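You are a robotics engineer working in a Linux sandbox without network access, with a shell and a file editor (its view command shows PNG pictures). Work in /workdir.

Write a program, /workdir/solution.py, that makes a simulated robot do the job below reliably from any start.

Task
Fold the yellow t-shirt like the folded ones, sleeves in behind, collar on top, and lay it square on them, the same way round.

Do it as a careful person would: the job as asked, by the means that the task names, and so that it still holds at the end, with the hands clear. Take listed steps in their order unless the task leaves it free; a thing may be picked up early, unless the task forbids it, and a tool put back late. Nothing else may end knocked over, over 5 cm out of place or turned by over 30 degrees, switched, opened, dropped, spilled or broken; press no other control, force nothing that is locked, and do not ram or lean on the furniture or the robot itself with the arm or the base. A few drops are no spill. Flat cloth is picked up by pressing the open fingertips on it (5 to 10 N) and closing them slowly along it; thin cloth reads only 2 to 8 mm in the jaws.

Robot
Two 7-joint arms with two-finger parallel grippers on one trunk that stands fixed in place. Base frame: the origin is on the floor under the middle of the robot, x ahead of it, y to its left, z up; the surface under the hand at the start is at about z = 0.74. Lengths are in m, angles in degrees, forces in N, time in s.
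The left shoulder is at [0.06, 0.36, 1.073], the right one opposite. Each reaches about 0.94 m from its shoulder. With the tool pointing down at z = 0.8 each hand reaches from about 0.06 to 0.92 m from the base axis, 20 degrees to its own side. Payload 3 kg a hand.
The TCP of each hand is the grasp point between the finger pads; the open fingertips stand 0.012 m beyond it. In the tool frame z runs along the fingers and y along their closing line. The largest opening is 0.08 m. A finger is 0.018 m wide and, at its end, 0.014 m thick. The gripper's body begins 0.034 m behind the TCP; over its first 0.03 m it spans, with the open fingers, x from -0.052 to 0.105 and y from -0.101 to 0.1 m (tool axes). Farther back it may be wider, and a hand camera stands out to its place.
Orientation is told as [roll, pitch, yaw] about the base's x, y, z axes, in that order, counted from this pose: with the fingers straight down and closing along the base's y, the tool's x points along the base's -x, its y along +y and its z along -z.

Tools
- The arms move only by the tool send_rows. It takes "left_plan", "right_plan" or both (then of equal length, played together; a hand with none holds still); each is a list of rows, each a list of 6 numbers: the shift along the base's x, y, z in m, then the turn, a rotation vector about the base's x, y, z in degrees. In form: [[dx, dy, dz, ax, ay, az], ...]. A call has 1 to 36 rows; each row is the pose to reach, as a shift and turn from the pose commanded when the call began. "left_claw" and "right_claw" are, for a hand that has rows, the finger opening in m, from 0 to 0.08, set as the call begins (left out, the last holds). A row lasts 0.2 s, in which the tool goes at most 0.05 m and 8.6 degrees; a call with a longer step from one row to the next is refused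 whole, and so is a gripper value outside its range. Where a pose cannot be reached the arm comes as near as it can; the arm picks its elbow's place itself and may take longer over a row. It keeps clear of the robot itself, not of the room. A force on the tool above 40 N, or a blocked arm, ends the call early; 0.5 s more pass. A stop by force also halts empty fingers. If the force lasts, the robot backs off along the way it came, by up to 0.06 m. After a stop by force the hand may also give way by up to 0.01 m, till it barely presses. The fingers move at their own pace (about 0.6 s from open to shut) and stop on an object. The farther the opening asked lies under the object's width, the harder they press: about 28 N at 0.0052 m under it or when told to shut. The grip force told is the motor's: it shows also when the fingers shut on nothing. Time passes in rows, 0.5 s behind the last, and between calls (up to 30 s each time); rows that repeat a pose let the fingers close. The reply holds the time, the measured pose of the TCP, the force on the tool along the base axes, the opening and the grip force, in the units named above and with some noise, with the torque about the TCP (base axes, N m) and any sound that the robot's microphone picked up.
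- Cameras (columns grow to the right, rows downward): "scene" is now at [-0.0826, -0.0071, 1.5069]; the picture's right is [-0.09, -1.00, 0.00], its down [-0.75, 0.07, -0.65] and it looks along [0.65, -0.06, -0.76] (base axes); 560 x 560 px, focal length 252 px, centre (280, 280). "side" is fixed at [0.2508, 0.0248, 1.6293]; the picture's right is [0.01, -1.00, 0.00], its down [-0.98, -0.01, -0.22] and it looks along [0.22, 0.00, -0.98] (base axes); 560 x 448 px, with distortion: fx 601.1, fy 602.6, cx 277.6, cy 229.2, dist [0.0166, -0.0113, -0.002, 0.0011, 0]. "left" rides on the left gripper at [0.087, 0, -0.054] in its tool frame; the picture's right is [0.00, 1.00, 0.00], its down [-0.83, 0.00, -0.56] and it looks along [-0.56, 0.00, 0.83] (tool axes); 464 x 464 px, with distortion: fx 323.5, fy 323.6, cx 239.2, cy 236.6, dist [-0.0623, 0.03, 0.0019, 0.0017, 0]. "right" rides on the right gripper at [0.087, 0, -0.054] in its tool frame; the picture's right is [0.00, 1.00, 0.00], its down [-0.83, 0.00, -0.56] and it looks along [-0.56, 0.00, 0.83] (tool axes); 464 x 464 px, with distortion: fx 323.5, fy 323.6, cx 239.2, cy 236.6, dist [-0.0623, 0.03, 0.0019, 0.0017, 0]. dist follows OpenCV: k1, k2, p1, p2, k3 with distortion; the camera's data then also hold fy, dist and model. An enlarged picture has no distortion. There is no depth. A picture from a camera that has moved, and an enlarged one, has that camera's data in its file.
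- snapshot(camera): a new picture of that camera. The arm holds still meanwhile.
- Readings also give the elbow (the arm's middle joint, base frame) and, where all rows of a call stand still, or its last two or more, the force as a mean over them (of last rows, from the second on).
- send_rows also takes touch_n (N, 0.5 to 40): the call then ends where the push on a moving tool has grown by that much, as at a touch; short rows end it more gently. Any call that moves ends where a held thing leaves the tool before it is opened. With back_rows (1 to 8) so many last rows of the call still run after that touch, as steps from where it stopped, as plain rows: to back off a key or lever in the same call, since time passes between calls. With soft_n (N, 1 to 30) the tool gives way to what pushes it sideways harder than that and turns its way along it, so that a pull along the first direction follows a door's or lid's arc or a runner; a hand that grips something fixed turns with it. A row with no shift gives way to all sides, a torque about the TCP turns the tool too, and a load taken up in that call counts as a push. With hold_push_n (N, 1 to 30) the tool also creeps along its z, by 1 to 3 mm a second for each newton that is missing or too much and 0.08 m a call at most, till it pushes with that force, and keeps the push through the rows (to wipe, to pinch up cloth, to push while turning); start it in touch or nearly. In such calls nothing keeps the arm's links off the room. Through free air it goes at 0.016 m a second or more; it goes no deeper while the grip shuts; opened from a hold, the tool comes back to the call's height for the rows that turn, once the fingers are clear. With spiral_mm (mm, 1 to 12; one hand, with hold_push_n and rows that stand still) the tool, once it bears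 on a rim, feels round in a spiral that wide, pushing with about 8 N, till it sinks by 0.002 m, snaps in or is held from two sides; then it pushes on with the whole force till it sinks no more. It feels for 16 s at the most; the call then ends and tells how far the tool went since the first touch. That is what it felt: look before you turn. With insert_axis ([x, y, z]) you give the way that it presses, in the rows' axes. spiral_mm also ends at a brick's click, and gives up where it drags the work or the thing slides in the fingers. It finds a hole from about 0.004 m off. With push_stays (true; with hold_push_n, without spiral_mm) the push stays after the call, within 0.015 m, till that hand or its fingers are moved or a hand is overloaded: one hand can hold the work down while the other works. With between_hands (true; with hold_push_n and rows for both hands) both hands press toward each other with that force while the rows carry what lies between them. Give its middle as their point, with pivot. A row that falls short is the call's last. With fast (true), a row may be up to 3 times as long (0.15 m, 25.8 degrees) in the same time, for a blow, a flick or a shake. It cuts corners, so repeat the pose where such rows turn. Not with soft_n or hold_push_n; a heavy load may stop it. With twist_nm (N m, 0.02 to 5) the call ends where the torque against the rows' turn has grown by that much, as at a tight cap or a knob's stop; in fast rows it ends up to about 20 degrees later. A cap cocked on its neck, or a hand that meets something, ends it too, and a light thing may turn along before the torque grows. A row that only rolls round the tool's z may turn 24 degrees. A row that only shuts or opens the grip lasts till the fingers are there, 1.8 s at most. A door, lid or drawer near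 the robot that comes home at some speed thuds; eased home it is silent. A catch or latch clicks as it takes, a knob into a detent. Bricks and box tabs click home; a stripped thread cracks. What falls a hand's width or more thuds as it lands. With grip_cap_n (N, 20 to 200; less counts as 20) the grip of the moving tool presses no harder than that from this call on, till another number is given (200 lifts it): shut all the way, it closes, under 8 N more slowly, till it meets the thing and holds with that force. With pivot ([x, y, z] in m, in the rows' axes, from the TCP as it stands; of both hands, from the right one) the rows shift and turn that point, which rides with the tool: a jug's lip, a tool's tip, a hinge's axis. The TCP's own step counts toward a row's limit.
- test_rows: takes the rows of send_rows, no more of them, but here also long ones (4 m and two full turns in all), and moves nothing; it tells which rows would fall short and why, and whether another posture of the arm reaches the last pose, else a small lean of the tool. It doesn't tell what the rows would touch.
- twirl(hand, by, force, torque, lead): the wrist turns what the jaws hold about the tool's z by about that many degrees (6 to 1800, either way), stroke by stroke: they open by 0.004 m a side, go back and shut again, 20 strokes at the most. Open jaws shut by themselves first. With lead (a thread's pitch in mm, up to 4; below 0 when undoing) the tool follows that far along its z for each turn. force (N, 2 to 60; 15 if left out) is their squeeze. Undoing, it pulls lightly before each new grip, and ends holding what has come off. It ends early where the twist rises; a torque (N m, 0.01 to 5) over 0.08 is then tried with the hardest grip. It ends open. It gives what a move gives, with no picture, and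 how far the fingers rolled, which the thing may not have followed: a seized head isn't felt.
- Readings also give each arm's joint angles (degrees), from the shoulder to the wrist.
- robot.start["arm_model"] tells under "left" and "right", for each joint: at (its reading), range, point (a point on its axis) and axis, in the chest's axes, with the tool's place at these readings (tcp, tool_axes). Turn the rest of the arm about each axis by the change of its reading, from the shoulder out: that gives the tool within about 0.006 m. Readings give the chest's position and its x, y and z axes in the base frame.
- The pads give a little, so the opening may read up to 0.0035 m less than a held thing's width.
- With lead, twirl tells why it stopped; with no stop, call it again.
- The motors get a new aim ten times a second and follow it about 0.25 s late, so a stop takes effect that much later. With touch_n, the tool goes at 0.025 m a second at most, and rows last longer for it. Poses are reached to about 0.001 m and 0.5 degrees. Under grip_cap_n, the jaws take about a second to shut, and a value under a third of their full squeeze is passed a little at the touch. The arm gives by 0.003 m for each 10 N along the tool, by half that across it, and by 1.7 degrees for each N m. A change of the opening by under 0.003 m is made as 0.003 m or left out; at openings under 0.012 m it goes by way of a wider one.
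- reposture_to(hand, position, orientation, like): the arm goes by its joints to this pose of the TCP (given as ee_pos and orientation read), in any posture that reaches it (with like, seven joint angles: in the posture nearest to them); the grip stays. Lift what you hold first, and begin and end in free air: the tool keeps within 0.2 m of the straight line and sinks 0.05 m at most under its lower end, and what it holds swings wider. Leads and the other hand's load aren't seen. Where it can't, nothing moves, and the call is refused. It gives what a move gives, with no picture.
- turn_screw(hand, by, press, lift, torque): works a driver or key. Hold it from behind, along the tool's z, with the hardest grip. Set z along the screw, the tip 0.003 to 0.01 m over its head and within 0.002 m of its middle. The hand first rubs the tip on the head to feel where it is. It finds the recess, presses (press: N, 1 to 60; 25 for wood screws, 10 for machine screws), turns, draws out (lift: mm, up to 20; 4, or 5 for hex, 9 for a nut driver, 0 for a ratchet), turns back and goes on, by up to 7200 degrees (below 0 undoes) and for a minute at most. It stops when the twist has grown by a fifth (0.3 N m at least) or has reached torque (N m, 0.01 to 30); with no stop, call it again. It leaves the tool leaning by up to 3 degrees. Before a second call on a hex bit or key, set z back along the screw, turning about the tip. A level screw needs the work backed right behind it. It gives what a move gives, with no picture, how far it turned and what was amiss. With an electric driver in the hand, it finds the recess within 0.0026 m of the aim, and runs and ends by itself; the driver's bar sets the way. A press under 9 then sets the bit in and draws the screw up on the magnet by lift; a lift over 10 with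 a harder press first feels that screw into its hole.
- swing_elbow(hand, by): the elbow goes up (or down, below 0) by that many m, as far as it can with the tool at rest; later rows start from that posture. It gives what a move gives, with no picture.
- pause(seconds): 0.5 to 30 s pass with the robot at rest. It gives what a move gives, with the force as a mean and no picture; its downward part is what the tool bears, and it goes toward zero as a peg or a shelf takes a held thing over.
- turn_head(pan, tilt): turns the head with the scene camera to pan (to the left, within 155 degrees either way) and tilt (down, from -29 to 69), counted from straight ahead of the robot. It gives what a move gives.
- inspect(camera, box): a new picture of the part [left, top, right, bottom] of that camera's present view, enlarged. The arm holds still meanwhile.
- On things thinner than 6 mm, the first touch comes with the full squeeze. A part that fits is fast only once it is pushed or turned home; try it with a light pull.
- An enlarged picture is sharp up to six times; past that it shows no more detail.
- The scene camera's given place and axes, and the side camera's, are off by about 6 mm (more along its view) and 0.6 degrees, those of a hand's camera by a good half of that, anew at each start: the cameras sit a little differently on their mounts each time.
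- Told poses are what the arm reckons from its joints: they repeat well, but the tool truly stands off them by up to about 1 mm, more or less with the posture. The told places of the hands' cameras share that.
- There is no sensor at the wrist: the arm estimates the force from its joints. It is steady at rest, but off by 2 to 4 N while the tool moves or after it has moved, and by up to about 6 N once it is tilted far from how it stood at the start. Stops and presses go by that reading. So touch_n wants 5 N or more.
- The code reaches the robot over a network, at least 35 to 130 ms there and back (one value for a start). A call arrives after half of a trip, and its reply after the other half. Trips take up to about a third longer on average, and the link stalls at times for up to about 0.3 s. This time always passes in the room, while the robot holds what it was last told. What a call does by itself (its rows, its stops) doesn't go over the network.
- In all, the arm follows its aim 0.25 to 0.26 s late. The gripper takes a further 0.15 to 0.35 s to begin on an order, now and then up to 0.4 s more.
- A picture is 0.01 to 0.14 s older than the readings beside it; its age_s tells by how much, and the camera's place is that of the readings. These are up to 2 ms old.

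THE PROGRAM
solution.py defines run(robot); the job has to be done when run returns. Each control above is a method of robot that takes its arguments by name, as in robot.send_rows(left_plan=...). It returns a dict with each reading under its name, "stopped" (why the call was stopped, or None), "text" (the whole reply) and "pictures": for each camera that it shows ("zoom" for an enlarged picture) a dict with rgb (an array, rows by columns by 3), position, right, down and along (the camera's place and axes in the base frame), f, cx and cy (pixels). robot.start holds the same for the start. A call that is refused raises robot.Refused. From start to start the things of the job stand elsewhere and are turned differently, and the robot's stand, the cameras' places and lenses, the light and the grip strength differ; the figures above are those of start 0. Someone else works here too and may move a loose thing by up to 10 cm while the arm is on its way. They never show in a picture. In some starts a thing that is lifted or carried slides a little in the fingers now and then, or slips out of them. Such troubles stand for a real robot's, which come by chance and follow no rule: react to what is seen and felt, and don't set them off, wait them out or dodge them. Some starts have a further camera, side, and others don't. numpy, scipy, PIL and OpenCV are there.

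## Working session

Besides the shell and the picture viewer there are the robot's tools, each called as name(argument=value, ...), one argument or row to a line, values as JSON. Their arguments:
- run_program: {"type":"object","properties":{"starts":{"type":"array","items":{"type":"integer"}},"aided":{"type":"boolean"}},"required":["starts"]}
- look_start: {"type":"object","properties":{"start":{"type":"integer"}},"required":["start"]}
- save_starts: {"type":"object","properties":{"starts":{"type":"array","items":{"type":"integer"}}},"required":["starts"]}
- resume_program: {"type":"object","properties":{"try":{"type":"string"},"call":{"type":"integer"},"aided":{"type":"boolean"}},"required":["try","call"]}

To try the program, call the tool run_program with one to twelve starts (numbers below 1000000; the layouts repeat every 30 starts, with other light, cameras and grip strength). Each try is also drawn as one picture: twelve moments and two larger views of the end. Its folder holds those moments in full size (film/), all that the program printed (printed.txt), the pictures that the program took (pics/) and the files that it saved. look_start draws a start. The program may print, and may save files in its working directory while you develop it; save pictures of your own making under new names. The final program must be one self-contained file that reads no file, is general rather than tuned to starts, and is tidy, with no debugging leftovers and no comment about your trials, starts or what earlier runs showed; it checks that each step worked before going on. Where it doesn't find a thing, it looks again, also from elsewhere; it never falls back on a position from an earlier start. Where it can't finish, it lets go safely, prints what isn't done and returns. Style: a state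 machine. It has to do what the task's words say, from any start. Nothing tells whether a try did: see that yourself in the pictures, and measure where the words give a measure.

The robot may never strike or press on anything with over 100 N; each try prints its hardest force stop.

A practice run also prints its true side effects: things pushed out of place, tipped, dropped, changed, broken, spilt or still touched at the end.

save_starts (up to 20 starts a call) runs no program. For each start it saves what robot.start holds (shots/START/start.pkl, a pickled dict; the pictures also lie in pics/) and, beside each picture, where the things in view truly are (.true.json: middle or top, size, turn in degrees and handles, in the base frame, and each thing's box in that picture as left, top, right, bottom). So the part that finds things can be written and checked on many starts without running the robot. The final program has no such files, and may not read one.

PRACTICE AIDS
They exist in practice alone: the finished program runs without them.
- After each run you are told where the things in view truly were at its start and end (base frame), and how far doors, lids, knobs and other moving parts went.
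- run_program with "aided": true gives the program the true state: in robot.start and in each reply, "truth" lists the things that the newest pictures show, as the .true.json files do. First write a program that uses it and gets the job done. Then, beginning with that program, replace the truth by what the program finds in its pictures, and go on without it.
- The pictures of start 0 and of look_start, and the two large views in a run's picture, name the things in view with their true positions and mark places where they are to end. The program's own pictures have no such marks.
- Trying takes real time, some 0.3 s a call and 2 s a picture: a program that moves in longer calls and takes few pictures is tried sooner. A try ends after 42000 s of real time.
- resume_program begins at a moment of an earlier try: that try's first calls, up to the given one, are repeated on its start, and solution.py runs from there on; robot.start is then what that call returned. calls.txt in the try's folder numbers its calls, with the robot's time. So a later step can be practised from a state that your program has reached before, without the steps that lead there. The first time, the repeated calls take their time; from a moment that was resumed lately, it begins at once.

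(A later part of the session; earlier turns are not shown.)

```bash
cd /workdir; cat dev/job.py
```

```text
# ---------------------------------------------------------------- handling cloth

class Pinch:
    """A pinch across the cloth's edge, at a point where the edge faces a compass direction.

    The outer fingertip covers the edge by a little, or stands a little off it; the inner
    one comes down on the anchor, the point of the cloth that then stays with the hand.
    """

    def __init__(self, at, outward, yaw, opening, cover):
        self.at, self.outward, self.yaw = np.array(at, float), outward, yaw
        self.opening, self.cover = opening, cover

    def anchor(self):
        return self.at - heading(self.outward) * (self.cover + self.opening)

    def pose(self, z, aside=0.0):
        middle = self.at - heading(self.outward) * (self.cover + self.opening / 2)
        return pose(middle - aside * heading(self.yaw), z, self.yaw)

    def arc(self, hinge, slack, landing, spread=0.0, tilt=0.0):
        """Poses that turn the pinched cloth over a hinge, whose u points to the pinch."""
        reach, along = hinge.local(self.anchor())
        reach = max(reach, 0.01)
        lead = hinge.local(self.pose(0)[0][:2]) - [slack + reach, along]
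        twist = wrap(self.outward - hinge.angle)
        poses = []
        for part in np.arange(1, 15) / 14:
            cos, sin = np.cos(np.pi * part), np.sin(np.pi * part)
            xy = hinge.world([slack + reach * cos, along] + lead * max(0.0, 1 - 2 * part))
            place, turn = pose(xy, TABLE + TIP + 0.002 + 0.7 * reach * sin + landing * part,
                               self.yaw - twist * (1 - cos), spread * min(1.0, 2 * part), self.yaw)
            poses.append((place, leaning(tilt * part ** 2, hinge.angle) * turn))
        return poses


class Hands:
    """Pinching, turning over, laying and flattening cloth."""

    def __init__(self, rig):
        self.rig = rig

    def aim(self, pinches, outline, z, folded=False):
        """Hover over the pinches and correct each by its hand's camera; tells the mean correction."""
        hover, aside = (0.085, 0.02) if folded else (0.065, 0.0)
        self.rig.go({hand: pinch.pose(z + TIP + hover, aside) for hand, pinch in pinches.items()},
                    claws={hand: pinch.opening for hand, pinch in pinches.items()})
        shifts = []
        for hand, pinch in pinches.items():
            picture = self.rig.hand_picture(hand, calibrate=True)
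            shift, agreement = shift_between(outline, picture, pinch.at, z, folded)
            shifts.append(shift)
            if agreement < 0.92 or np.abs(shift).max() > 0.04 or np.linalg.norm(shift - shifts[0]) > 0.03:
                raise Trouble("the shirt does not lie where it was seen")
            pinch.at += shift
        return np.mean(shifts, 0)

    def press(self, hands, force):
        """Lower the fingertips until they bear on something with this force."""
        for _ in range(3):
            heights = {hand: self.rig.place(hand)[2] for hand in hands}
            self.rig.stay(hands, 7, hold_push_n=force)
            if all(heights[hand] - self.rig.place(hand)[2] < 0.022 for hand in hands):
                return

    def pinch(self, pinches, z, thickness=THIN):
        """Press the open fingertips on the cloth and shut them, till each hand holds as much as it should.

        A hand that gets too little tries farther in; one that stalls on a wad tries a smaller bite.
        """
        rig, waiting = self.rig, dict(pinches)
        for tries_left in (2, 1, 0):
            rig.follow({hand: [pinch.pose(z + TIP + 0.03), pinch.pose(z + TIP + 0.003)]
                        for hand, pinch in waiting.items()})
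            self.press(waiting, PRESS)
            rig.stay(waiting, 2, claw=0, hold_push_n=PRESS)
            waiting = {hand: pinch for hand, pinch in waiting.items()
                       if not thickness[0] < rig.gap(hand) < thickness[1]}
            if not waiting:
                return
            stalled = [hand for hand in waiting if rig.gap(hand) >= thickness[1]]
            rig.follow({hand: 3 * [rig.raised(hand, 0.003)] for hand in waiting})
            if not tries_left:
                break
            for hand, pinch in waiting.items():
                if hand in stalled:
                    pinch.opening -= 0.004
                else:
                    pinch.cover += 0.005
                rig.stay([hand], 1, claw=pinch.opening)
            rig.go({hand: rig.raised(hand, 0.03) for hand in waiting})
        if not all(rig.holds(hand) for hand in pinches):
            raise Trouble("the cloth could not be pinched")

    def turn_over(self, pinches, hinge, arcs, opening=0.02, sweep=0.05, lean=0.0, per_call=MOST_ROWS):
        """Carry the pinches along their arcs, let go and stroke the cloth's ends flat.

        If the cloth slips out of a hand on the way up it is laid back, else the other hand takes it over.
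        """
        rig = self.rig
        first = {hand: rig.raised(hand, 0.004) for hand in arcs}
        if not rig.follow(arcs, within=0.025, per_call=per_call):
            hand = max(arcs, key=rig.holds)
            passed = int(np.argmin([np.linalg.norm(place - rig.place(hand)) for place, _ in arcs[hand]]))
            if passed < len(arcs[hand]) / 2:
                rig.follow({hand: arc[:passed][::-1] + [first[hand]] for hand, arc in arcs.items()}, within=0.025)
                self.release({hand: (first[hand], pinch.outward) for hand, pinch in pinches.items()}, 0.02, 0.035)
                raise Trouble("the cloth was not carried over")
            if not rig.follow({hand: arc[passed:] for hand, arc in arcs.items()}, within=0.025, per_call=per_call):
                raise Trouble("the cloth was not carried over")
        self.release({hand: (arcs[hand][-1], 2 * hinge.angle + 180 - pinch.outward)
                      for hand, pinch in pinches.items()}, opening, sweep, lean, per_call)
        self.withdraw()

    def release(self, ends, opening, sweep=0.0, lean=0.0, per_call=MOST_ROWS):
        """Open the fingers a little, stroke each pinched edge flat and lift off, away from the trunk.

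        Each stroke goes from a pose toward a compass direction, the fingertips swinging ahead by lean.
        """
        rig = self.rig
        rig.stay(ends, 1, claw=opening)
        rig.follow({hand: [(place + [*heading(way) * far, up], leaning(lean, way) * turn)
                           for far, up in ((sweep / 4, 0), (sweep, 0), (sweep + 0.012, 0.025))]
                    for hand, ((place, turn), way) in ends.items()}, stride=0.02, within=0.025, per_call=per_call)
        ahead = np.clip(0.35 - max(rig.place(hand)[0] for hand in ends), 0, 0.04)
        rig.follow({hand: [rig.raised(hand, place[2] + 0.06 - rig.place(hand)[2], ahead)]
                    for hand, ((place, _), _) in ends.items()}, stride=0.03, within=0.025, per_call=per_call)

    def pull(self, pinches, distance):
        """Slide the cloth over the table by its pinched edge."""
        paths = {hand: [pose(pinch.pose(0)[0][:2] + heading(pinch.outward) * distance * part,
                             TABLE + TIP + 0.014, pinch.yaw) for part in (0.2, 1)] for hand, pinch in pinches.items()}
        if not self.rig.follow(paths, stride=0.02, within=0.025):
            raise Trouble("the shirt was not pulled nearer")
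        self.release({hand: (paths[hand][-1], pinch.outward) for hand, pinch in pinches.items()}, 0.02, 0.035)
        self.withdraw()

    def carry(self, frame, length):
        """Take the hanging shirt over the collar end of its place; tells whether it got there."""
        rig = self.rig
        start, over = rig.place("right"), frame.world((length / 2 - BOW, 0))
        first, last = rig.now["right_orientation"][2], wrap(frame.angle - 90)
        path = [pose(start[:2] + (over - start[:2]) * part, start[2], first + (last - first) * part)
                for part in (0.25, 0.5, 0.75, 1, 1)]
        return rig.follow({"right": path}, stride=0.03) and rig.holds("right")

    def lay(self, frame, length, z):
        """Draw the hanging shirt back over its place, so that it lies down from the collar on, and let go."""
        rig, yaw = self.rig, frame.angle - 90
        first, high = length / 2 - BOW, length - CARRY_BITE + 0.015
        last, low = CARRY_BITE - GATHERED - length / 2, 0.03
        curve = [(first + (last + 0.024 - first) * np.sin(angle), low + (high - low) * np.cos(angle))
                 for angle in np.linspace(0, np.pi / 2, 7)]
        path = [roomy_pose(frame.world((u, 0)), z + TIP + height, yaw) for u, height in curve + [(last, low)]]
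        if not rig.follow({"right": path}, stride=0.02):
            raise Trouble("the folded shirt was not laid down")
        self.release({"right": (path[-1], frame.angle + 180)}, 0.024)

    def spread(self, packet, z):
        """Smooth lengthwise creases out of a folded shirt by opening the fingers on it."""
        rig, yaw = self.rig, packet.frame.angle
        for u in (0.0, 0.25):
            xy = packet.frame.world((u * packet.length, 0))
            above = roomy_pose(xy, z + TIP + 0.08, yaw)
            rig.go({"right": above}, claws={"right": 0.035})
            rig.go({"right": roomy_pose(xy, z + TIP + 0.04, yaw)})
            self.press(["right"], PRESS)
            rig.stay(["right"], 2, claw=WIDE_OPEN)
            rig.go({"right": above})

    def draw_out(self, frame, distance, z):
        """Open a pleat: set the fingertips on a folded shirt's side at a frame, and draw them along its u."""
        rig, yaw = self.rig, frame.angle % 180 - 180
        rig.follow({"right": [roomy_pose(frame.origin, z + TIP + height, yaw) for height in (0.08, 0.04)]},
                   claws={"right": 0.04})
        self.press(["right"], PRESS)
        rig.follow({"right": [(rig.place("right") + [*heading(frame.angle) * distance, 0], rig.turn("right"))]},
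                   stride=0.005)
        rig.go({"right": rig.raised("right", 0.05)})

    def pat(self, packet, z):
        """Flatten a folded shirt with the open fingertips, row by row from its fold to its collar."""
        rig, path = self.rig, []
        for row, u in enumerate((-0.43, -0.19, 0.05, 0.3)):
            for side in (1, -1) if row % 2 else (-1, 1):
                xy = packet.frame.world((u * packet.length, side * ((packet.width - WIDE_OPEN) / 2 - 0.023)))
                above, onto = (roomy_pose(xy, z + TIP + height, packet.frame.angle) for height in (0.075, 0.042))
                rig.follow({"right": path + [above, onto]}, claws={"right": WIDE_OPEN})
                self.press(["right"], PAT)
                path = [above]
        rig.follow({"right": path})

    def let_go(self, z):
        """Put down what the hands hold, on a surface at about this height, and take them clear."""
        rig = self.rig
        holding = [hand for hand in HANDS if rig.holds(hand)]
        if holding:
            rig.follow({hand: [rig.raised(hand, min(0.0, z + TIP + 0.04 - rig.place(hand)[2]))] for hand in holding},
                       stride=0.02)
        rig.stay(HANDS, 1, claw=0.03)
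        rig.follow({hand: [rig.raised(hand, max(0.0, z + TIP + 0.09 - rig.place(hand)[2]))] for hand in HANDS})
        self.withdraw()

    def withdraw(self):
        """Each hand to its own side, low under the other arm and not too near the trunk, and then to its park."""
        rig, paths = self.rig, {}
        ahead = 0.5 - max(rig.place(hand)[0] for hand in HANDS)
        if ahead > 0.05:
            rig.follow({hand: [rig.raised(hand, 0.04, ahead)] for hand in HANDS}, within=0.025, per_call=2)
        for hand in HANDS:
            place = rig.place(hand)
            if SIDE[hand] * place[1] < 0.22 or place[0] < 0.37:
                aside = pose((max(place[0], 0.4), SIDE[hand] * max(0.25, SIDE[hand] * place[1])),
                             max(place[2], 0.86 if place[0] < 0.45 else 0.9))
                paths[hand] = [(place + 0.7 * (aside[0] - place), rig.turn(hand)), aside]
        if "left" in paths:
            rig.raise_left_elbow()
        if paths:
            rig.follow(paths)
        rig.park()


# ---------------------------------------------------------------- the job

class Job:
    """The state machine: each state does one step and returns the next state, or None at the end.

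    After any trouble the hands let go, and the job goes on from its checkpoint: the state that
    looks afresh at how far the work has come.
    """

    def __init__(self, robot):
        self.rig = Rig(robot)
        self.hands = Hands(self.rig)
        self.checkpoint, self.visits, self.undone = self.find_pile, Counter(), "the shirt is not folded"
        self.pile = self.pile_z = self.pile_view = None
        self.shirt = self.outline = self.hinge = self.packet = self.collar = None
        self.folds, self.too_far = {}, 0.0

    def run(self):
        state, reason = self.checkpoint, "a step had no effect"
        while state is not None:
            self.visits[state.__name__] += 1
            if self.visits[state.__name__] > MOST_VISITS:
                self.undone += f" ({reason})"
                break
            try:
                state = state()
            except (Trouble, self.rig.robot.Refused, ValueError, ArithmeticError, cv2.error) as trouble:
                reason, state = str(trouble), self.recover
        self.hands.let_go(self.surface(self.rig.place("right")[:2]))
        print(f"Not done: {self.undone}." if self.undone else "The shirt lies folded on the pile.")

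    def recover(self):
        self.hands.let_go(self.surface(self.rig.place("right")[:2]))
        return self.checkpoint

    # -- looking

    def on_pile(self, xy):
        return self.pile is not None and np.linalg.norm(xy - self.pile.frame.origin) < 0.2

    def surface(self, xy):
        return self.pile_z if self.on_pile(xy) else TABLE

    def survey_pile(self):
        """Search the table for the pile with the right hand's camera, and measure it."""
        places = [(0.5, -0.47), (0.5, -0.7), (0.5, -0.25)]
        for place in places if self.pile is None else [self.pile.frame.origin] + places:
            for _ in range(3):
                picture = self.rig.look_down(place, 1.27, -90)
                if any(self.measure_pile(rough.frame) for rough in pale_shirts(picture, TABLE + 0.03)):
                    return
                cut = [outline for outline, whole in pale_patches(picture, TABLE + 0.03) if not whole]
                if not cut:
                    break
                place = area_and_middle(cut[0])[1]
        raise Trouble("the pile of folded shirts was not found")

    def measure_pile(self, rough):
        """Two views of the pile; its rim's height is where they agree."""
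        pictures = [self.rig.look_down(rough.world((u, 0)), 1.15, rough.angle - 90) for u in (-0.08, 0.08)]
        z = TABLE + 0.03
        for _ in range(2):
            seen = [pale_shirts(picture, z) for picture in pictures]
            if not all(seen):
                return False
            views = [min(piles, key=lambda pile: np.linalg.norm(pile.frame.origin - rough.origin)) for piles in seen]
            slopes = [(picture["position"][:2] - view.frame.origin) / (picture["position"][2] - z)
                      for picture, view in zip(pictures, views)]
            apart, closing = views[0].frame.origin - views[1].frame.origin, slopes[1] - slopes[0]
            z += float(apart @ closing / (closing @ closing))
        turn = wrap(views[1].frame.angle - views[0].frame.angle)
        if abs(turn) > 4 or np.linalg.norm(apart) > 0.008 or not TABLE + 0.01 < z < TABLE + 0.15:
            return False
        self.pile, self.pile_z = views[0], z
        self.pile.frame = Frame((views[0].frame.origin + views[1].frame.origin) / 2, views[0].frame.angle + turn / 2)
        return True

    def outlines(self):
        """The yellow shirt's outline, from one viewpoint after another."""
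        rig, z = self.rig, TABLE + CLOTH
        rig.park()
        for pan in (None, 0, -30, 30):
            outline = yellow_outline(rig.head_picture(pan), z)
            if outline is not None:
                closer = yellow_outline(rig.head_zoom(outline), z)
                yield outline if closer is None else closer
        for y in (0.0, -0.3):
            outline = yellow_outline(rig.look_down((0.53, y), 1.4, 0), z)
            rig.park()
            if outline is not None:
                yield outline
        raise Trouble("the yellow shirt was not seen lying as it should")

    def from_above(self, xy, height, yaw, z):
        """The right hand's picture of the yellow shirt from above, and its outline at height z."""
        picture = self.rig.look_down(xy, TABLE + height, yaw)
        outline = yellow_outline(picture, z)
        if outline is None:
            raise Trouble("the shirt does not lie where it was seen")
        return picture, outline

    def see_packet(self, xy):
        """Measure the folded shirt from above; gives the picture."""
        height, z, least = (0.41, self.pile_z + 0.022, 0.02) if self.on_pile(xy) else (0.38, TABLE + 0.012, 0.05)
        picture, outline = self.from_above(xy, height, (self.collar + 90) % 180 - 180, z)
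        self.packet = Folded(hull(outline), self.collar)
        self.collar = self.packet.frame.angle
        if self.packet.fill < 0.8 or not self.packet.shows_front(picture, z, least):
            raise Trouble("the shirt does not lie folded with its front on top")
        return picture

    # -- folding

    def find_pile(self):
        self.survey_pile()
        return self.find_shirt

    def find_shirt(self):
        self.checkpoint = self.find_shirt
        for self.outline in self.outlines():
            self.shirt = Shirt(self.outline)
            if self.shirt.is_open():
                return self.fold_side

    def out_of_reach(self, pinches):
        """Whether the shirt has to come nearer for these pinches; notes by how much."""
        self.too_far = max(np.linalg.norm(pinch.pose(0)[0][:2] - SHOULDER[hand]) - REACH
                           for hand, pinch in pinches.items())
        return self.too_far > 0

    def pull_nearer(self):
        """Both hands draw the shirt toward the robot by its hem."""
        self.outline = next(self.outlines())
        self.shirt.locate(self.outline, self.folds)
        frame = self.shirt.frame
        points = frame.local(self.outline)
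        pinches = {hand: Pinch(frame.world((0, side * max(0.07, side * edge(points, 1, side, 0.02, 0.08) - 0.03))),
                               frame.angle + 180, frame.angle - side * 90, SIDE_BITE, -0.002)
                   for hand, side in SIDE.items()}
        self.hands.aim(pinches, self.outline, TABLE + CLOTH)
        self.hands.pinch(pinches, TABLE + 2 * CLOTH)
        self.hands.pull(pinches, 1.2 * self.too_far + 0.015)
        return self.checkpoint

    def side_hinge(self, side, shift=0.0):
        """The line along which a side is folded in, so that the shirt gets as wide as the pile."""
        frame = self.shirt.frame
        return Frame(frame.world((0, side * (self.pile.width / 2 + 0.001))) + shift,
                     frame.angle + side * (90 + bearing([self.shirt.length, 0.01])))

    def fold_side(self):
        """Both hands turn one side over the back, by the hem's corner and by the cuff."""
        shirt, frame = self.shirt, self.shirt.frame
        side = -1 if 1 in self.folds else 1
        far, near = HANDS[::side]
        seam = shirt.seam[side]
        facing = frame.angle + bearing(side * np.array([-seam[1], seam[0]]))
        pinches = {near: Pinch(frame.world((0.022, shirt.body[side])), frame.angle + side * 90, frame.angle,
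                               SIDE_BITE, -0.002),
                   far: Pinch(frame.world(shirt.cuff[side] + 0.026 * seam), facing, facing - side * 90,
                              SIDE_BITE, -0.002)}
        if self.out_of_reach(pinches):
            return self.pull_nearer
        hinge = self.side_hinge(side, self.hands.aim(pinches, self.outline, TABLE + CLOTH))
        self.hands.pinch(pinches, TABLE + CLOTH)
        landing = {near: 0.012, far: 0.017 if self.folds else 0.012}
        self.folds[side], self.checkpoint = side * self.pile.width / 2, self.check_side
        self.hands.turn_over(pinches, hinge, {hand: pinch.arc(hinge, 0.015, landing[hand])
                                              for hand, pinch in pinches.items()})
        return self.check_side

    def check_side(self):
        side = list(self.folds)[-1]
        earlier = {other: line for other, line in self.folds.items() if other != side}
        self.outline = next(self.outlines())
        fit = self.shirt.locate(self.outline, earlier)
        if fit > 0.92 and fit > self.shirt.locate(self.outline, self.folds):
            self.folds = earlier
            return self.check_side if earlier else self.find_shirt
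        fit = self.shirt.locate(self.outline, self.folds)
        self.hinge = self.side_hinge(side)
        if self.hinge.local(self.outline)[:, 0].max() > 0.03 and self.visits["tuck"] < 4:
            return self.tuck
        if fit < 0.75:
            raise Trouble("a side was not folded in")
        return self.fold_half if len(self.folds) == 2 else self.fold_side

    def tuck(self):
        """One hand turns over what still lies beyond the last fold's line."""
        hinge = self.hinge
        at = self.outline[np.argmax(hinge.local(self.outline)[:, 0])]
        hand = "left" if at[1] > 0 else "right"
        yaw = min(wrap(hinge.angle + np.array([90, -90])), key=lambda yaw: abs(yaw + 45 * SIDE[hand]))
        pinches = {hand: Pinch(at, hinge.angle, yaw, SIDE_BITE, 0.002)}
        hinge = Frame(hinge.origin + self.hands.aim(pinches, self.outline, TABLE + CLOTH), hinge.angle)
        self.hands.pinch(pinches, TABLE + 2 * CLOTH)
        self.hands.turn_over(pinches, hinge, {hand: pinches[hand].arc(hinge, 0.015, 0.022)})
        return self.checkpoint

    def fold_half(self):
        """Both hands turn the collar end over the hem, by the shoulders."""
        frame, length, z = self.shirt.frame, self.shirt.length, TABLE + 2 * CLOTH
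        outline = self.from_above(area_and_middle(self.outline)[1], 0.44, frame.angle - 90, z)[1]
        self.rig.park()
        points = frame.local(outline)
        hem, top = (np.mean([edge(points, 1, side, u, u + 0.06) for side in (1, -1)]) for u in (0.03, length - 0.12))
        frame = frame.moved((0, hem), bearing([length - 0.15, top - hem]))
        frame = frame.moved((edge(frame.local(outline), 0, -1, -0.07, 0.07), 0))
        points = frame.local(outline)
        length = points[:, 0].max()
        pinches = {}
        for hand, side in SIDE.items():
            v = edge(points, 1, side, length - 0.08, length - 0.04) - side * 0.009
            pinches[hand] = Pinch(frame.world((edge(points, 0, 1, v - 0.007, v + 0.007), v)), frame.angle,
                                  frame.angle - side * 90, SHOULDER_BITE, -0.003)
        if np.linalg.norm(pinches["left"].at - pinches["right"].at) < 0.135:
            raise Trouble("the shirt is too narrow for both hands")
        if self.out_of_reach(pinches):
            return self.pull_nearer
        shift = self.hands.aim(pinches, outline, z)
        hinge = self.hinge = Frame(frame.world(((length - 0.012 - OVERHANG) / 2, 0)) + shift, frame.angle)
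        self.hands.pinch(pinches, z)
        self.checkpoint, self.collar = self.check_half, wrap(frame.angle + 180)
        self.hands.turn_over(pinches, hinge, {hand: pinch.arc(hinge, 0.014, 0.028, spread=12, tilt=15)
                                              for hand, pinch in pinches.items()}, 0.024, 0.055, lean=20, per_call=1)
        return self.check_half

    def check_half(self):
        self.outline = next(self.outlines())
        if self.shirt.locate(self.outline, self.folds) > 0.88:
            self.checkpoint = self.check_side
            return self.check_side
        if np.ptp(self.hinge.local(self.outline)[:, 0]) > 0.63 * self.shirt.length:
            if self.hinge.local(self.outline)[:, 0].max() > 0.05 and self.visits["tuck"] < MOST_VISITS:
                return self.tuck
            raise Trouble("the shirt was not folded in half")
        return self.find_packet

    # -- laying on the pile

    def find_packet(self):
        self.checkpoint, self.undone = self.find_packet, "the folded shirt is not on the pile"
        self.see_packet(area_and_middle(hull(next(self.outlines())))[1])
        return self.smooth if self.on_pile(self.packet.frame.origin) else self.confirm_pile

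    def confirm_pile(self):
        """Measure the pile anew, and note how the head camera shows it."""
        self.survey_pile()
        self.rig.park()
        self.pile_view = self.rig.head_zoom(self.pile.outline), self.pile.frame
        return self.pick_up

    def pick_up(self):
        """The right hand takes all layers at the middle of the fold and lifts till the shirt hangs."""
        rig, packet = self.rig, self.packet
        z = self.surface(packet.frame.origin) + (0.026 if self.on_pile(packet.frame.origin) else 0.014)
        pinch = Pinch(packet.frame.world((-packet.length / 2, 0)), packet.frame.angle + 180,
                      wrap(packet.frame.angle - 90), CARRY_BITE, -0.004)
        rig.park()
        self.hands.aim({"right": pinch}, packet.outline, z, folded=True)
        self.hands.pinch({"right": pinch}, z, THICK)
        hang = packet.length - CARRY_BITE + 0.014
        start, way = rig.place("right")[:2], heading(packet.frame.angle) * hang
        lift = [pose(start + 0.4 * way, z + 0.7 * hang, pinch.yaw),
                pose(start + 0.6 * way, self.pile_z + TIP + hang + 0.08, pinch.yaw)]
        if not rig.follow({"right": lift}, stride=0.03) or not rig.holds("right"):
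            raise Trouble("the folded shirt was not lifted")
        return self.carry

    def carry(self):
        """Over to the pile, and after it if it has been moved meanwhile."""
        rig, packet = self.rig, self.packet
        if not self.hands.carry(self.pile.frame, packet.length):
            self.collar = wrap(rig.now["right_orientation"][2] + 90)
            if rig.holds("right") and self.hands.carry(packet.frame, packet.length):
                self.hands.lay(packet.frame, packet.length, self.surface(packet.frame.origin))
                self.collar = packet.frame.angle
            raise Trouble("the folded shirt was not carried to the pile")
        self.collar = self.pile.frame.angle
        now = track(*self.pile_view, rig.head_zoom(self.pile.outline), self.pile_z)
        if np.linalg.norm(now.origin - self.pile.frame.origin) > 0.01 or abs(wrap(now.angle - self.collar)) > 5:
            self.pile.frame = now
            return self.carry
        return self.lay_down

    def lay_down(self):
        self.hands.lay(self.pile.frame, self.packet.length, self.pile_z)
        self.see_packet(self.pile.frame.origin)
        return self.smooth

    def widen(self):
        """If the shirt's collar half is narrower than the pile, draw out the side that falls shorter."""
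        pile, frame = self.pile, self.packet.frame
        edges = {side: edge(frame.local(self.packet.outline), 1, side, 0.02, 0.08) for side in (1, -1)}
        short = {side: pile.width / 2 - side * pile.frame.local(frame.world((0.05, v)))[1] for side, v in edges.items()}
        side = max(short, key=short.get)
        if short[side] > 0.01 and sum(short.values()) > 0.005:
            self.hands.draw_out(frame.moved((0.045, edges[side] - side * 0.018), side * 90),
                                min(short[side] + 0.005, 0.035), self.pile_z)
            self.see_packet(frame.origin)

    def smooth(self):
        """Take the pleats out of the laid shirt, and lay it once more if it came down amiss."""
        self.widen()
        self.hands.spread(self.packet, self.pile_z)
        self.see_packet(self.packet.frame.origin)
        self.widen()
        amiss = self.packet.off(self.pile) > TOLERANCE + 0.005
        return self.pick_up if amiss and self.visits["lay_down"] < 3 else self.flatten

    def flatten(self):
        self.hands.pat(self.packet, self.pile_z)
        return self.check_pile

    def check_pile(self):
        picture = self.see_packet(self.packet.frame.origin)
        packet, pile = self.packet, self.pile
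        if np.abs(packet.size() - pile.size()).max() > TOLERANCE or packet.sticks_out() > STICKING_OUT:
            self.undone = "the shirt is not folded as neatly as those on the pile"
        elif packet.off(pile) > TOLERANCE or packet.leaves_bare(picture, self.pile_z):
            self.undone = "the folded shirt does not lie square on the pile"
        else:
            self.undone = None
```

```bash
cd /workdir; cat dev/pile.py dev/main.py dev/harness.py dev/e11.py dev/r10.py; cat dev/sum.sh dev/grip3.py dev/mock.py
```

```text
# ---------------------------------------------------------------- folded shirts

def pale_mask(rgb, seen):
    """Where things are paler than the wood, as the top shirt of the pile is."""
    share = blue_share(rgb)
    wooden = seen & (yellowness(rgb) > 0.05) & ~yellow_mask(rgb, seen)
    if wooden.sum() < 50:
        return np.zeros_like(seen)
    wood = np.median(share[wooden])
    pale = seen & (share > wood + 0.035)
    if pale.sum() < 50:
        return pale
    return ndimage.binary_opening(seen & (share > (wood + np.percentile(share[pale], 35)) / 2), iterations=2)


def pale_patches(picture, z, step=0.002):
    """Outlines of the pale patches on the table, each with whether it is wholly in view."""
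    grid = Grid(Frame(), (0.2, 0.95), WORK_Y, step)
    rgb, seen = top_view(picture, grid, z)
    seen[[0, -1]] = seen[:, [0, -1]] = False
    labels, count = ndimage.label(ndimage.binary_closing(pale_mask(rgb, seen), iterations=2))
    sizes = np.bincount(labels.ravel()) * step ** 2
    patches = [ndimage.binary_fill_holes(labels == label) for label in np.argsort(-sizes)
               if label and 0.008 < sizes[label] < 0.09]
    return [(grid.outline(patch), not (ndimage.binary_dilation(patch, iterations=3) & ~seen).any())
            for patch in patches]


class Folded:
    """A folded shirt: its outline, its size and a frame at its middle.

    Its collar is at the end that lies nearest to a given direction, else at the one with the neck's notch.
    """

    def __init__(self, outline, about=None):
        self.outline, rim = outline, hull(outline)
        middle = area_and_middle(rim)[1]
        ends = wrap(cv2.minAreaRect(rim.astype(np.float32))[2] + np.arange(4) * 90.0)
        angle = max(ends, key=lambda end: self.notch(Frame(middle, end)) if about is None else -abs(wrap(end - about)))
        for _ in range(2):
            points = Frame(middle, angle).local(rim)
            near, far = ([edge(points, 1, side, low, low + 0.03) for side in (1, -1)] for low in (-0.075, 0.035))
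            left, right = (edge(points, 0, -1, low, low + 0.03) for low in (0.025, -0.055))
            angle += (2 * bearing([0.11, np.mean(far) - np.mean(near)]) + bearing([0.08, right - left])) / 3
        points = Frame(middle, angle).local(rim)
        back, front = (edge(points, 0, end, -0.04, 0.04) for end in (-1, 1))
        right, left = (edge(points, 1, side, -0.07, 0.07) for side in (-1, 1))
        self.frame = Frame(middle, angle).moved(((back + front) / 2, (left + right) / 2))
        self.length, self.width = front - back, left - right
        self.fill = area_and_middle(rim)[0] / (self.length * self.width)

    def notch(self, frame):
        """How deep the outline is cut in at the middle of the end that a frame points to."""
        return (edge(frame.local(hull(self.outline)), 0, 1, -0.02, 0.02)
                - edge(frame.local(self.outline), 0, 1, -0.02, 0.02))

    def size(self):
        return np.array([self.length, self.width])

    def sticks_out(self):
        """How far the outline goes beyond the shirt's rectangle."""
        return (np.abs(self.frame.local(self.outline)) - self.size() / 2).max()

    def off(self, pile):
        """The widest step between this shirt's edges and a pile's."""
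        signs = np.array([(1, 1), (1, -1), (-1, 1), (-1, -1)])
        corners = pile.frame.local(self.frame.world(signs * self.size() / 2))
        return np.abs(corners - signs * pile.size() / 2).max()

    def shows_front(self, picture, z, least):
        """Whether the yellow shirt's chest print covers this share of its top, on the half away from the collar."""
        grid = Grid(self.frame, (-0.16, 0.16), (-0.16, 0.16), 0.002)
        rgb, seen = top_view(picture, grid, z)
        inside = ndimage.binary_erosion(grid.fill(hull(self.outline)), iterations=8) & seen
        printed = inside & (yellowness(rgb) < 0.5 * np.median(yellowness(rgb)[inside]))
        return printed.sum() > least * inside.sum() and self.frame.local(grid.xy[printed])[:, 0].mean() < 0

    def leaves_bare(self, picture, z):
        """Whether a broad strip of the pale shirt below shows beside this one."""
        grid = Grid(self.frame, (-0.16, 0.16), (-0.14, 0.14), 0.002)
        rgb, seen = top_view(picture, grid, z)
        covered = grid.fill(hull(self.outline))
        bare = pale_mask(rgb, seen) & ~covered & (rgb[..., 1] > 0.6 * np.median(rgb[covered, 1]))
        return ndimage.binary_opening(bare, np.ones((12, 12))).any()


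def pale_shirts(picture, z, about=None):
    """The pale patches that are wholly in view and shaped like a folded shirt."""
    shirts = []
    for outline, whole in pale_patches(picture, z):
        sides = cv2.minAreaRect(outline.astype(np.float32))[1]
        if whole and min(sides) > 0.15 and area_and_middle(outline)[0] > 0.8 * np.prod(sides):
            shirts.append(Folded(outline, about))
    return shirts


def run(robot):
    Job(robot).run()


# ======== development harness
import time,traceback
_LOG=open('log.txt','a')
def say(*a): print(*a,file=_LOG,flush=True)
np.set_printoptions(precision=3,suppress=True)
class Spy:
    def __init__(s,r): s.r=r; s.start=r.start; s.Refused=r.Refused; s.t0=time.time(); s.n=0; s.known={}; s.note(r.start)
    def note(s,L):
        for t in L.get('truth') or []:
            for n in ('yellow','white','red'):
                if n in t['name']: s.known[n]=t
    def __getattr__(s,name):
        f=getattr(s.r,name)
        def call(**k):
            s.n+=1
            try: L=f(**k)
            except s.Refused as e: say(f'#{s.n} REFUSED',name,e); raise
            s.note(L)
            if 'left_ee_pos' in L:
                hs=[h for h in HANDS if h+'_plan' in k or k.get('hand')==h]
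                x={a:b for a,b in k.items() if not a.endswith('_plan') and a not in('like','position','orientation','hand')}
                first=L['text'].split('clock:')[0].strip().replace('\n',' / ')
                say(f"#{s.n} {name[:4]} t={L['clock']:.1f} w={time.time()-s.t0:.0f}",*[f"{a[:6]}={b if isinstance(b,str) else round(b,3)}" for a,b in x.items()],*[f"| {h[0]} {np.round(L[h+'_ee_pos'],3).tolist()} {np.round(L[h+'_orientation']).astype(int).tolist()} Fz={L[h+'_wrist_force'][2]} gap={L[h+'_finger_gap']*1000:.1f} g={L[h+'_grip_force']:.0f} E={np.round(L[h+'_elbow'],2).tolist()}".replace(', ',',') for h in hs],('!! '+first+str(L['stopped'])) if first or L['stopped'] else '')
            elif name=='test_rows': say(f'#{s.n} test',L['text'][:200].replace('\n',' / '))
            else: say(f'#{s.n} {name} {k}')
            return L
        return call
    def thing(s,name):
        return s.known.get(name)
STARTS={0:(0.536,-0.012),1:(0.541,0.019),2:(0.563,-0.078),3:(0.562,-0.081),4:(0.538,-0.033),5:(0.508,-0.012),6:(0.515,-0.051),7:(0.546,-0.055),8:(0.536,-0.117),9:(0.549,0.029),10:(0.543,-0.038),11:(0.549,-0.114),12:(0.566,0.069),13:(0.561,-0.004),14:(0.489,-0.097),15:(0.531,-0.028),16:(0.528,-0.042),17:(0.532,-0.066),18:(0.562,0.027),19:(0.568,-0.042),20:(0.492,-0.006),21:(0.563,0.103),22:(0.539,0.004),23:(0.567,-0.033),24:(0.584,0.066),25:(0.57,0.039),26:(0.556,-0.01),27:(0.574,-0.011),28:(0.546,0.044),29:(0.54,-0.05)}
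def which(spy):
    c=np.array(spy.thing('yellow')['centre'][:2]); return min(STARTS,key=lambda k:np.linalg.norm(c-STARTS[k]))
def tell(spy,tag,frame):
    t=spy.thing('yellow')
    if t: say('TRUTH',tag,'mid',frame.local(t['centre'][:2]),frame.local(np.array(t['own_corners']+[t['neck']])[:,:2]).round(3).tolist(),'top',t['top_z'],'open',t['lies_open'])
def traced(owner,name,after=None):
    f=getattr(owner,name) if not isinstance(owner,dict) else owner[name]
    def g(*a,**k):
        r=f(*a,**k)
        if after: after(r,*a,**k)
        return r
    g.__name__=name
    if isinstance(owner,dict): owner[name]=g
    else: setattr(owner,name,g)
def folded(f,ref): return f'd={ref.local(f.frame.origin)} a={wrap(f.frame.angle-ref.angle):.1f} {f.length:.3f}x{f.width:.3f} fill {f.fill:.2f}'
def instrument(spy):
    traced(globals(),'shift_between',lambda r,*a:say('closeup',r[0],round(r[1],3)))
    traced(Hands,'pinch',lambda r,s,p,*a,**k:say('PINCH',[round(s.rig.gap(h)*1000,1) for h in p]))
    traced(Hands,'draw_out',lambda r,s,f,d,z:say('DRAW',round(f.angle),round(d,3)))
    traced(Shirt,'locate',lambda r,s,o,f:say('FIT',list(f),round(r,3)))
    def pile(r,j,*a):
        w=spy.thing('white'); p=j.pile
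        say('PILE',r,p and folded(p,Frame(w['centre'][:2],w['yaw']+90) if w else Frame()),j.pile_z,p and np.array([p.notch(p.frame.moved(turn=t)) for t in (0,90,180,270)]))
    traced(Job,'measure_pile',pile)
    traced(Rig,'follow',lambda r,g,p,*a,**k:r or say('SHORT',{h:np.round(p[h][-1][0]-g.place(h),3).tolist() for h in p}))
    traced(globals(),'track',lambda r,b,f,*a:say('HEAD',r and (f.local(r.origin),round(wrap(r.angle-f.angle),1))))
    traced(Job,'out_of_reach',lambda r,j,p:say('REACH',round(j.too_far,3)))
    traced(Job,'check_side',lambda r,j:say('BEYOND',j.hinge and round(j.hinge.local(j.outline)[:,0].max(),3)))
    traced(Job,'check_half',lambda r,j:say('HALF',round(j.hinge.local(j.outline)[:,0].max(),3),round(np.ptp(j.hinge.local(j.outline)[:,0])/j.shirt.length,2)))
    def packet(r,j,xy):
        p=j.packet; on=j.on_pile(p.frame.origin); t=spy.thing('yellow')
        say('LAID' if on else 'PACKET',folded(p,j.pile.frame if on else p.frame),f'out {p.sticks_out():.3f}',f'off {p.off(j.pile):.3f} bare {int(p.leaves_bare(r,j.pile_z))}' if on else '',t and f"top {t['top_z']}"); tell(spy,'on' if on else 'packet',j.pile.frame if on else p.frame)
    traced(Job,'see_packet',packet)
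    def guard(name):
        f=getattr(Job,name)
        def g(j):
            say('STATE',name)
            try: return f(j)
            except Trouble as e: say('TROUBLE',name,e); raise
            except Exception: say(traceback.format_exc()); raise
        g.__name__=name; setattr(Job,name,g)
    for n in 'recover pull_nearer find_pile find_shirt fold_side check_side tuck fold_half check_half find_packet confirm_pile pick_up carry lay_down smooth flatten check_pile'.split(): guard(n)
def side_views(j):
    f=j.pile.frame; j.rig.travel('right',pose(f.origin+[0,0.27],0.90,-90,25,-90)); j.rig.hand_picture('right')
def run(robot):
    spy=Spy(robot)
    try:
        instrument(spy); experiment(spy)
    except Exception as e:
        say(traceback.format_exc()); print('EXC',repr(e)[:80])
def experiment(spy):
    Job(spy).run()
def experiment(spy):
    V=dict(bite=0.07,cover=-0.004,press=7,tilt=0,cap=30,turn=-200,again=0); V.update(@V@); say(V)
    j=Job(spy); rig=j.rig; H=j.hands; yaw=V['yaw']; out=yaw-90; z=TABLE+0.014; length=V['length']
    at=np.array(V['tcp'])+heading(out)*(0.035-0.004); p=Pinch(at,out,yaw,V['bite'],V['cover']); res=[]
    def head():
        rig.head_picture(); t=spy.thing('yellow'); d=rig.place('right')[2]-np.array(t['own_corners']+[t['neck']])[:,2]; res.append(f"{rig.gap('right')*1000:.1f}/{rig.now['right_grip_force']:.0f} {(d*1000).round().astype(int)}")
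    def P(h): a,t=p.pose(h); return a,leaning(V['tilt'],out+180)*t
    for k in range(1+V['again']):
        rig.follow({'right':[P(z+TIP+0.03),P(z+TIP+0.003)]},claws={'right':V['bite']})
        H.press(['right'],V['press'])
        if V.get('twice'): H.press(['right'],V['press'])
        z0=rig.place('right')[2]
        rig.stay(['right'],2,claw=0,hold_push_n=V['press'],**({'grip_cap_n':V['first_cap']} if V.get('first_cap') else {})); res.append(f"z {z0:.4f}>{rig.place('right')[2]:.4f} {rig.gap('right')*1000:.1f}/{rig.now['right_grip_force']:.0f}")
        rig.stay(['right'],3,claw=0,grip_cap_n=V['cap']); res.append(f"{rig.gap('right')*1000:.1f}/{rig.now['right_grip_force']:.0f}")
        if k<V['again']:
            rig.follow({'right':3*[rig.raised('right',0.003)]}); rig.stay(['right'],1,claw=V['bite'],grip_cap_n=200); rig.go({'right':rig.raised('right',0.03)})
    hang=length-CARRY_BITE+0.014; start,way=rig.place('right')[:2],heading(out+180)*hang
    rig.follow({'right':[pose(start+0.4*way,z+0.7*hang,yaw),pose(start+0.6*way,0.772+TIP+hang+0.08,yaw)]},stride=0.03); head()
    rig.follow({'right':[pose((0.5,-0.2),rig.place('right')[2],yaw)]})
    rig.now=spy.send_rows(right_plan=[[0,0,0,0,0,V['turn']*(i+1)/9] for i in range(9)]+[[0,0,0,0,0,V['turn']]]*3); head()
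    print(*res,sep=' | ')
#!/bin/bash
# sum.sh RUN : one line a start
for d in $(ls -d runs/$1_start* | sort -t t -k3 -n); do f=$d/log.txt
echo "${d##*start}: $(grep -h '^[0-9]* {' $f | cut -d' ' -f2- | tr -d "' " | sed 's/CARRY_//g;s/LAY_//g;s/PAT_//g') P$(grep -h ^PINCH $f | cut -c7- | tr -d ' \n') $(grep -h ^PACKET $f | sed 's/.*a=[^ ]* //;s/fill //;s/out [^ ]* *//' | tr '\n' ' ') $(grep -h ^LAID $f | cut -c6- | sed 's/fill //;s/^/=> /;s/bare 0//' | tr '\n' ' ') $(grep -c "!!" $f | sed "s/^0$//;s/.$/&stop/") $(grep -c ^SHORT $f | sed "s/^0$//;s/.$/&short/") $(grep -h -E '^(TROUBLE|Trace)' $f | tr '\n' ';')" | sed 's/0\.\([0-9][0-9][0-9]\)/\1/g;s/  */ /g'; done
import sys,glob,re,numpy as np
R=[]
for d in sorted(sum((glob.glob(f'runs/{r}_start*') for r in sys.argv[1:]),[])):
    L=open(d+'/log.txt').read().split('\n')
    try: i=L.index('STATE pick_up'); k=L.index('STATE lay_down')
    except ValueError: continue
    G=[(l,re.search(r't=([\d.]+).*\| r \[\S+,\S+,(\S+)\] .*Fz=(\S+) gap=([\d.]+) g=(\d+)',l)) for l in L[i:k]]; G=[(l,*map(float,m.groups())) for l,m in G if m]
    c=next(n for n,g in enumerate(G) if 'right_=0.0 ' in g[0]); f=max(n for n,g in enumerate(G[:c]) if 'hold_p' not in g[0])
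    firm=G[c][4]-(30-G[c][5])/14; last=G[-1][4]-(30-G[-1][5])/14
    R.append((G[f][3],G[c-1][3],G[c-1][3]-G[f][3],G[c-1][2]*1000-752,G[c][2]*1000-752,G[c][3],G[c][1]-G[c-1][1],G[c][4],G[c][5],firm,last,d[5:]))
R.sort(key=lambda r:r[9]); print('free press diff z0 z1 Fend dt gap g firm last')
for r in R[:9]+R[-4:]: print(*[round(x,1) for x in r[:-1]],r[-1])
A=np.array([r[:-1] for r in R],float); print(len(R),A.mean(0).round(1),A.std(0).round(1),sep='\n'); print(np.corrcoef(A.T).round(2)[[9,10]])
"""Kinematic mock with synthetic pictures, only for catching coding errors."""
import sys,os,pickle,numpy as np,cv2
from scipy.spatial.transform import Rotation as Rot
os.makedirs('/tmp/mock',exist_ok=True); src=open('/workdir/solution.py').read(); os.chdir('/tmp/mock'); open('log.txt','w')
G={}; exec(src,G); Frame=G['Frame']
HALF=[(0,0.166),(0.265,0.167),(0.253,0.205),(0.346,0.2525),(0.413,0.14),(0.443,0.07),(0.453,0.055),(0.434,0.02)]
POLY=np.array(HALF+[(u,-v) for u,v in HALF[::-1]])
POLY=np.vstack([np.linspace(a,b,20) for a,b in zip(POLY,np.roll(POLY,-1,0))])
PK=np.array([(-.112,.09),(.1,.092),(.112,.05),(.1,.02),(.1,-.02),(.112,-.05),(.1,-.092),(-.112,-.09)])
class R:
    class Refused(Exception): pass
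    def __init__(s,k=0,script={}):
        s.start=pickle.load(open(f'/workdir/shots/{k}/start.pkl','rb')); s.L={a:b for a,b in s.start.items() if a not in('pictures','truth')}
        s.F=Frame((0.31,0.03),-11); s.pile=Frame((0.46,-0.41),-18); s.stage=0; s.n=0; s.held=False; s.script=script; s.pinches=0
        s.start['truth']=[dict(name='yellow t-shirt',centre=[0.536,-0.012,0.74],own_corners=[[0,0,0]]*4,neck=[0,0,0],top_z=0,lies_open=1)]
    def reply(s): s.L['clock']+=1; return dict(s.L,stopped=None,text='clock: 0',pictures={})
    def send_rows(s,**k):
        for h in ('left','right'):
            if h+'_plan' in k:
                P=np.array(k[h+'_plan'],float); assert 1<=len(P)<=36
                D=np.diff(np.vstack([np.zeros(6),P]),axis=0); assert np.linalg.norm(D[:,:3],axis=1).max()<=0.05
                Q=Rot.from_rotvec(np.vstack([np.zeros(3),P[:,3:]]),degrees=True); assert np.degrees((Q[1:]*Q[:-1].inv()).magnitude()).max()<8.6
                s.L[h+'_ee_pos']=(np.array(s.L[h+'_ee_pos'])+P[-1,:3]).tolist()
                s.L[h+'_orientation']=(Q[-1]*Rot.from_euler('xyz',s.L[h+'_orientation'],degrees=True)).as_euler('xyz',degrees=True).tolist()
                if h+'_claw' in k:
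                    c=k[h+'_claw']; assert 0<=c<=0.08
                    if c==0:
                        s.pinches+=1; c=0 if s.pinches in s.script.get('miss',()) else (0.008 if s.stage>=3 else 0.003); s.held=True
                    elif s.held and 0<s.L[h+'_finger_gap']<0.01: s.stage=min(4,s.stage+1); s.held=False
                    s.L[h+'_finger_gap']=c; s.L[h+'_grip_force']=28 if k[h+'_claw']==0 else 0
        s.n+=1
        if s.n in s.script: s.script[s.n](s)
        return s.reply()
    def test_rows(s,**k): return dict(text='every row is in reach',stopped=None)
    def swing_elbow(s,**k): return s.reply()
    def turn_head(s,**k): return s.reply()
    def reposture_to(s,hand,position,orientation,like=None):
        s.L[hand+'_ee_pos']=list(position); s.L[hand+'_orientation']=list(orientation); return s.reply()
    def render(s,p):
        n=p['rgb'].shape[0]; im=np.zeros((n,n,3),'u1'); im[:]=(120,95,65)
        P=POLY.copy()
        if s.stage>=1: P[:,1]=np.minimum(P[:,1],0.093)
        if s.stage>=2: P[:,1]=np.maximum(P[:,1],-0.093)
        Y=(s.F.world(P),0.745) if s.stage<3 else (s.F.moved((0.11,0),180).world(PK),0.752) if s.stage==3 else (s.pile.world(PK),0.794)
        for (o,z),c in (((s.pile.world(PK),0.772),(190,185,175)),(Y,(190,150,45))):
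            u,v=G['project'](p,np.c_[o,np.full(len(o),z)]); cv2.fillPoly(im,[np.round(np.clip(np.c_[u,v],-3e4,3e4)*16).astype('i4')],c,cv2.LINE_AA,4)
        if s.stage>=3:
            f=s.pile if s.stage==4 else s.F.moved((0.11,0),180); o=f.world([(-.1,.03),(-.03,.03),(-.03,-.03),(-.1,-.03)])
            u,v=G['project'](p,np.c_[o,np.full(4,Y[1])]); cv2.fillPoly(im,[np.round(np.c_[u,v]).astype('i4')],(90,50,90))
        return dict(p,rgb=im)
    def snapshot(s,camera):
        p=dict(s.start['pictures'][camera])
        for k in ('position','right','down','along'): p[k]=np.array(p[k],float)
        if camera!='scene':
            T=Rot.from_euler('xyz',s.L[camera+'_orientation'],degrees=True)
            p.update(position=s.L[camera+'_ee_pos']+T.apply([-0.087,0,0.054]),right=T.apply([0,1,0]),down=T.apply([.829,0,.559]),along=T.apply([.559,0,-.829]))
        return dict(pictures={camera:s.render(p)},text='',stopped=None)
    def inspect(s,camera,box):
        p=dict(s.start['pictures'][camera]); k=560/(box[2]-box[0])
        p.update(f=p['f']*k,cx=(p['cx']-box[0])*k,cy=(p['cy']-box[1])*k); p.pop('fy',None)
        return dict(pictures={'zoom':s.render(p)},text='',stopped=None)
if __name__=='__main__':
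    G['run'](R(script=eval(sys.argv[1]) if len(sys.argv)>1 else {})); os.system("grep -v '^#\\|^TRUTH\\|^closeup' log.txt | cut -c1-150 | sed 's/^STATE /> /' | tr '\\n' ' '; grep -c '^#' log.txt")
```

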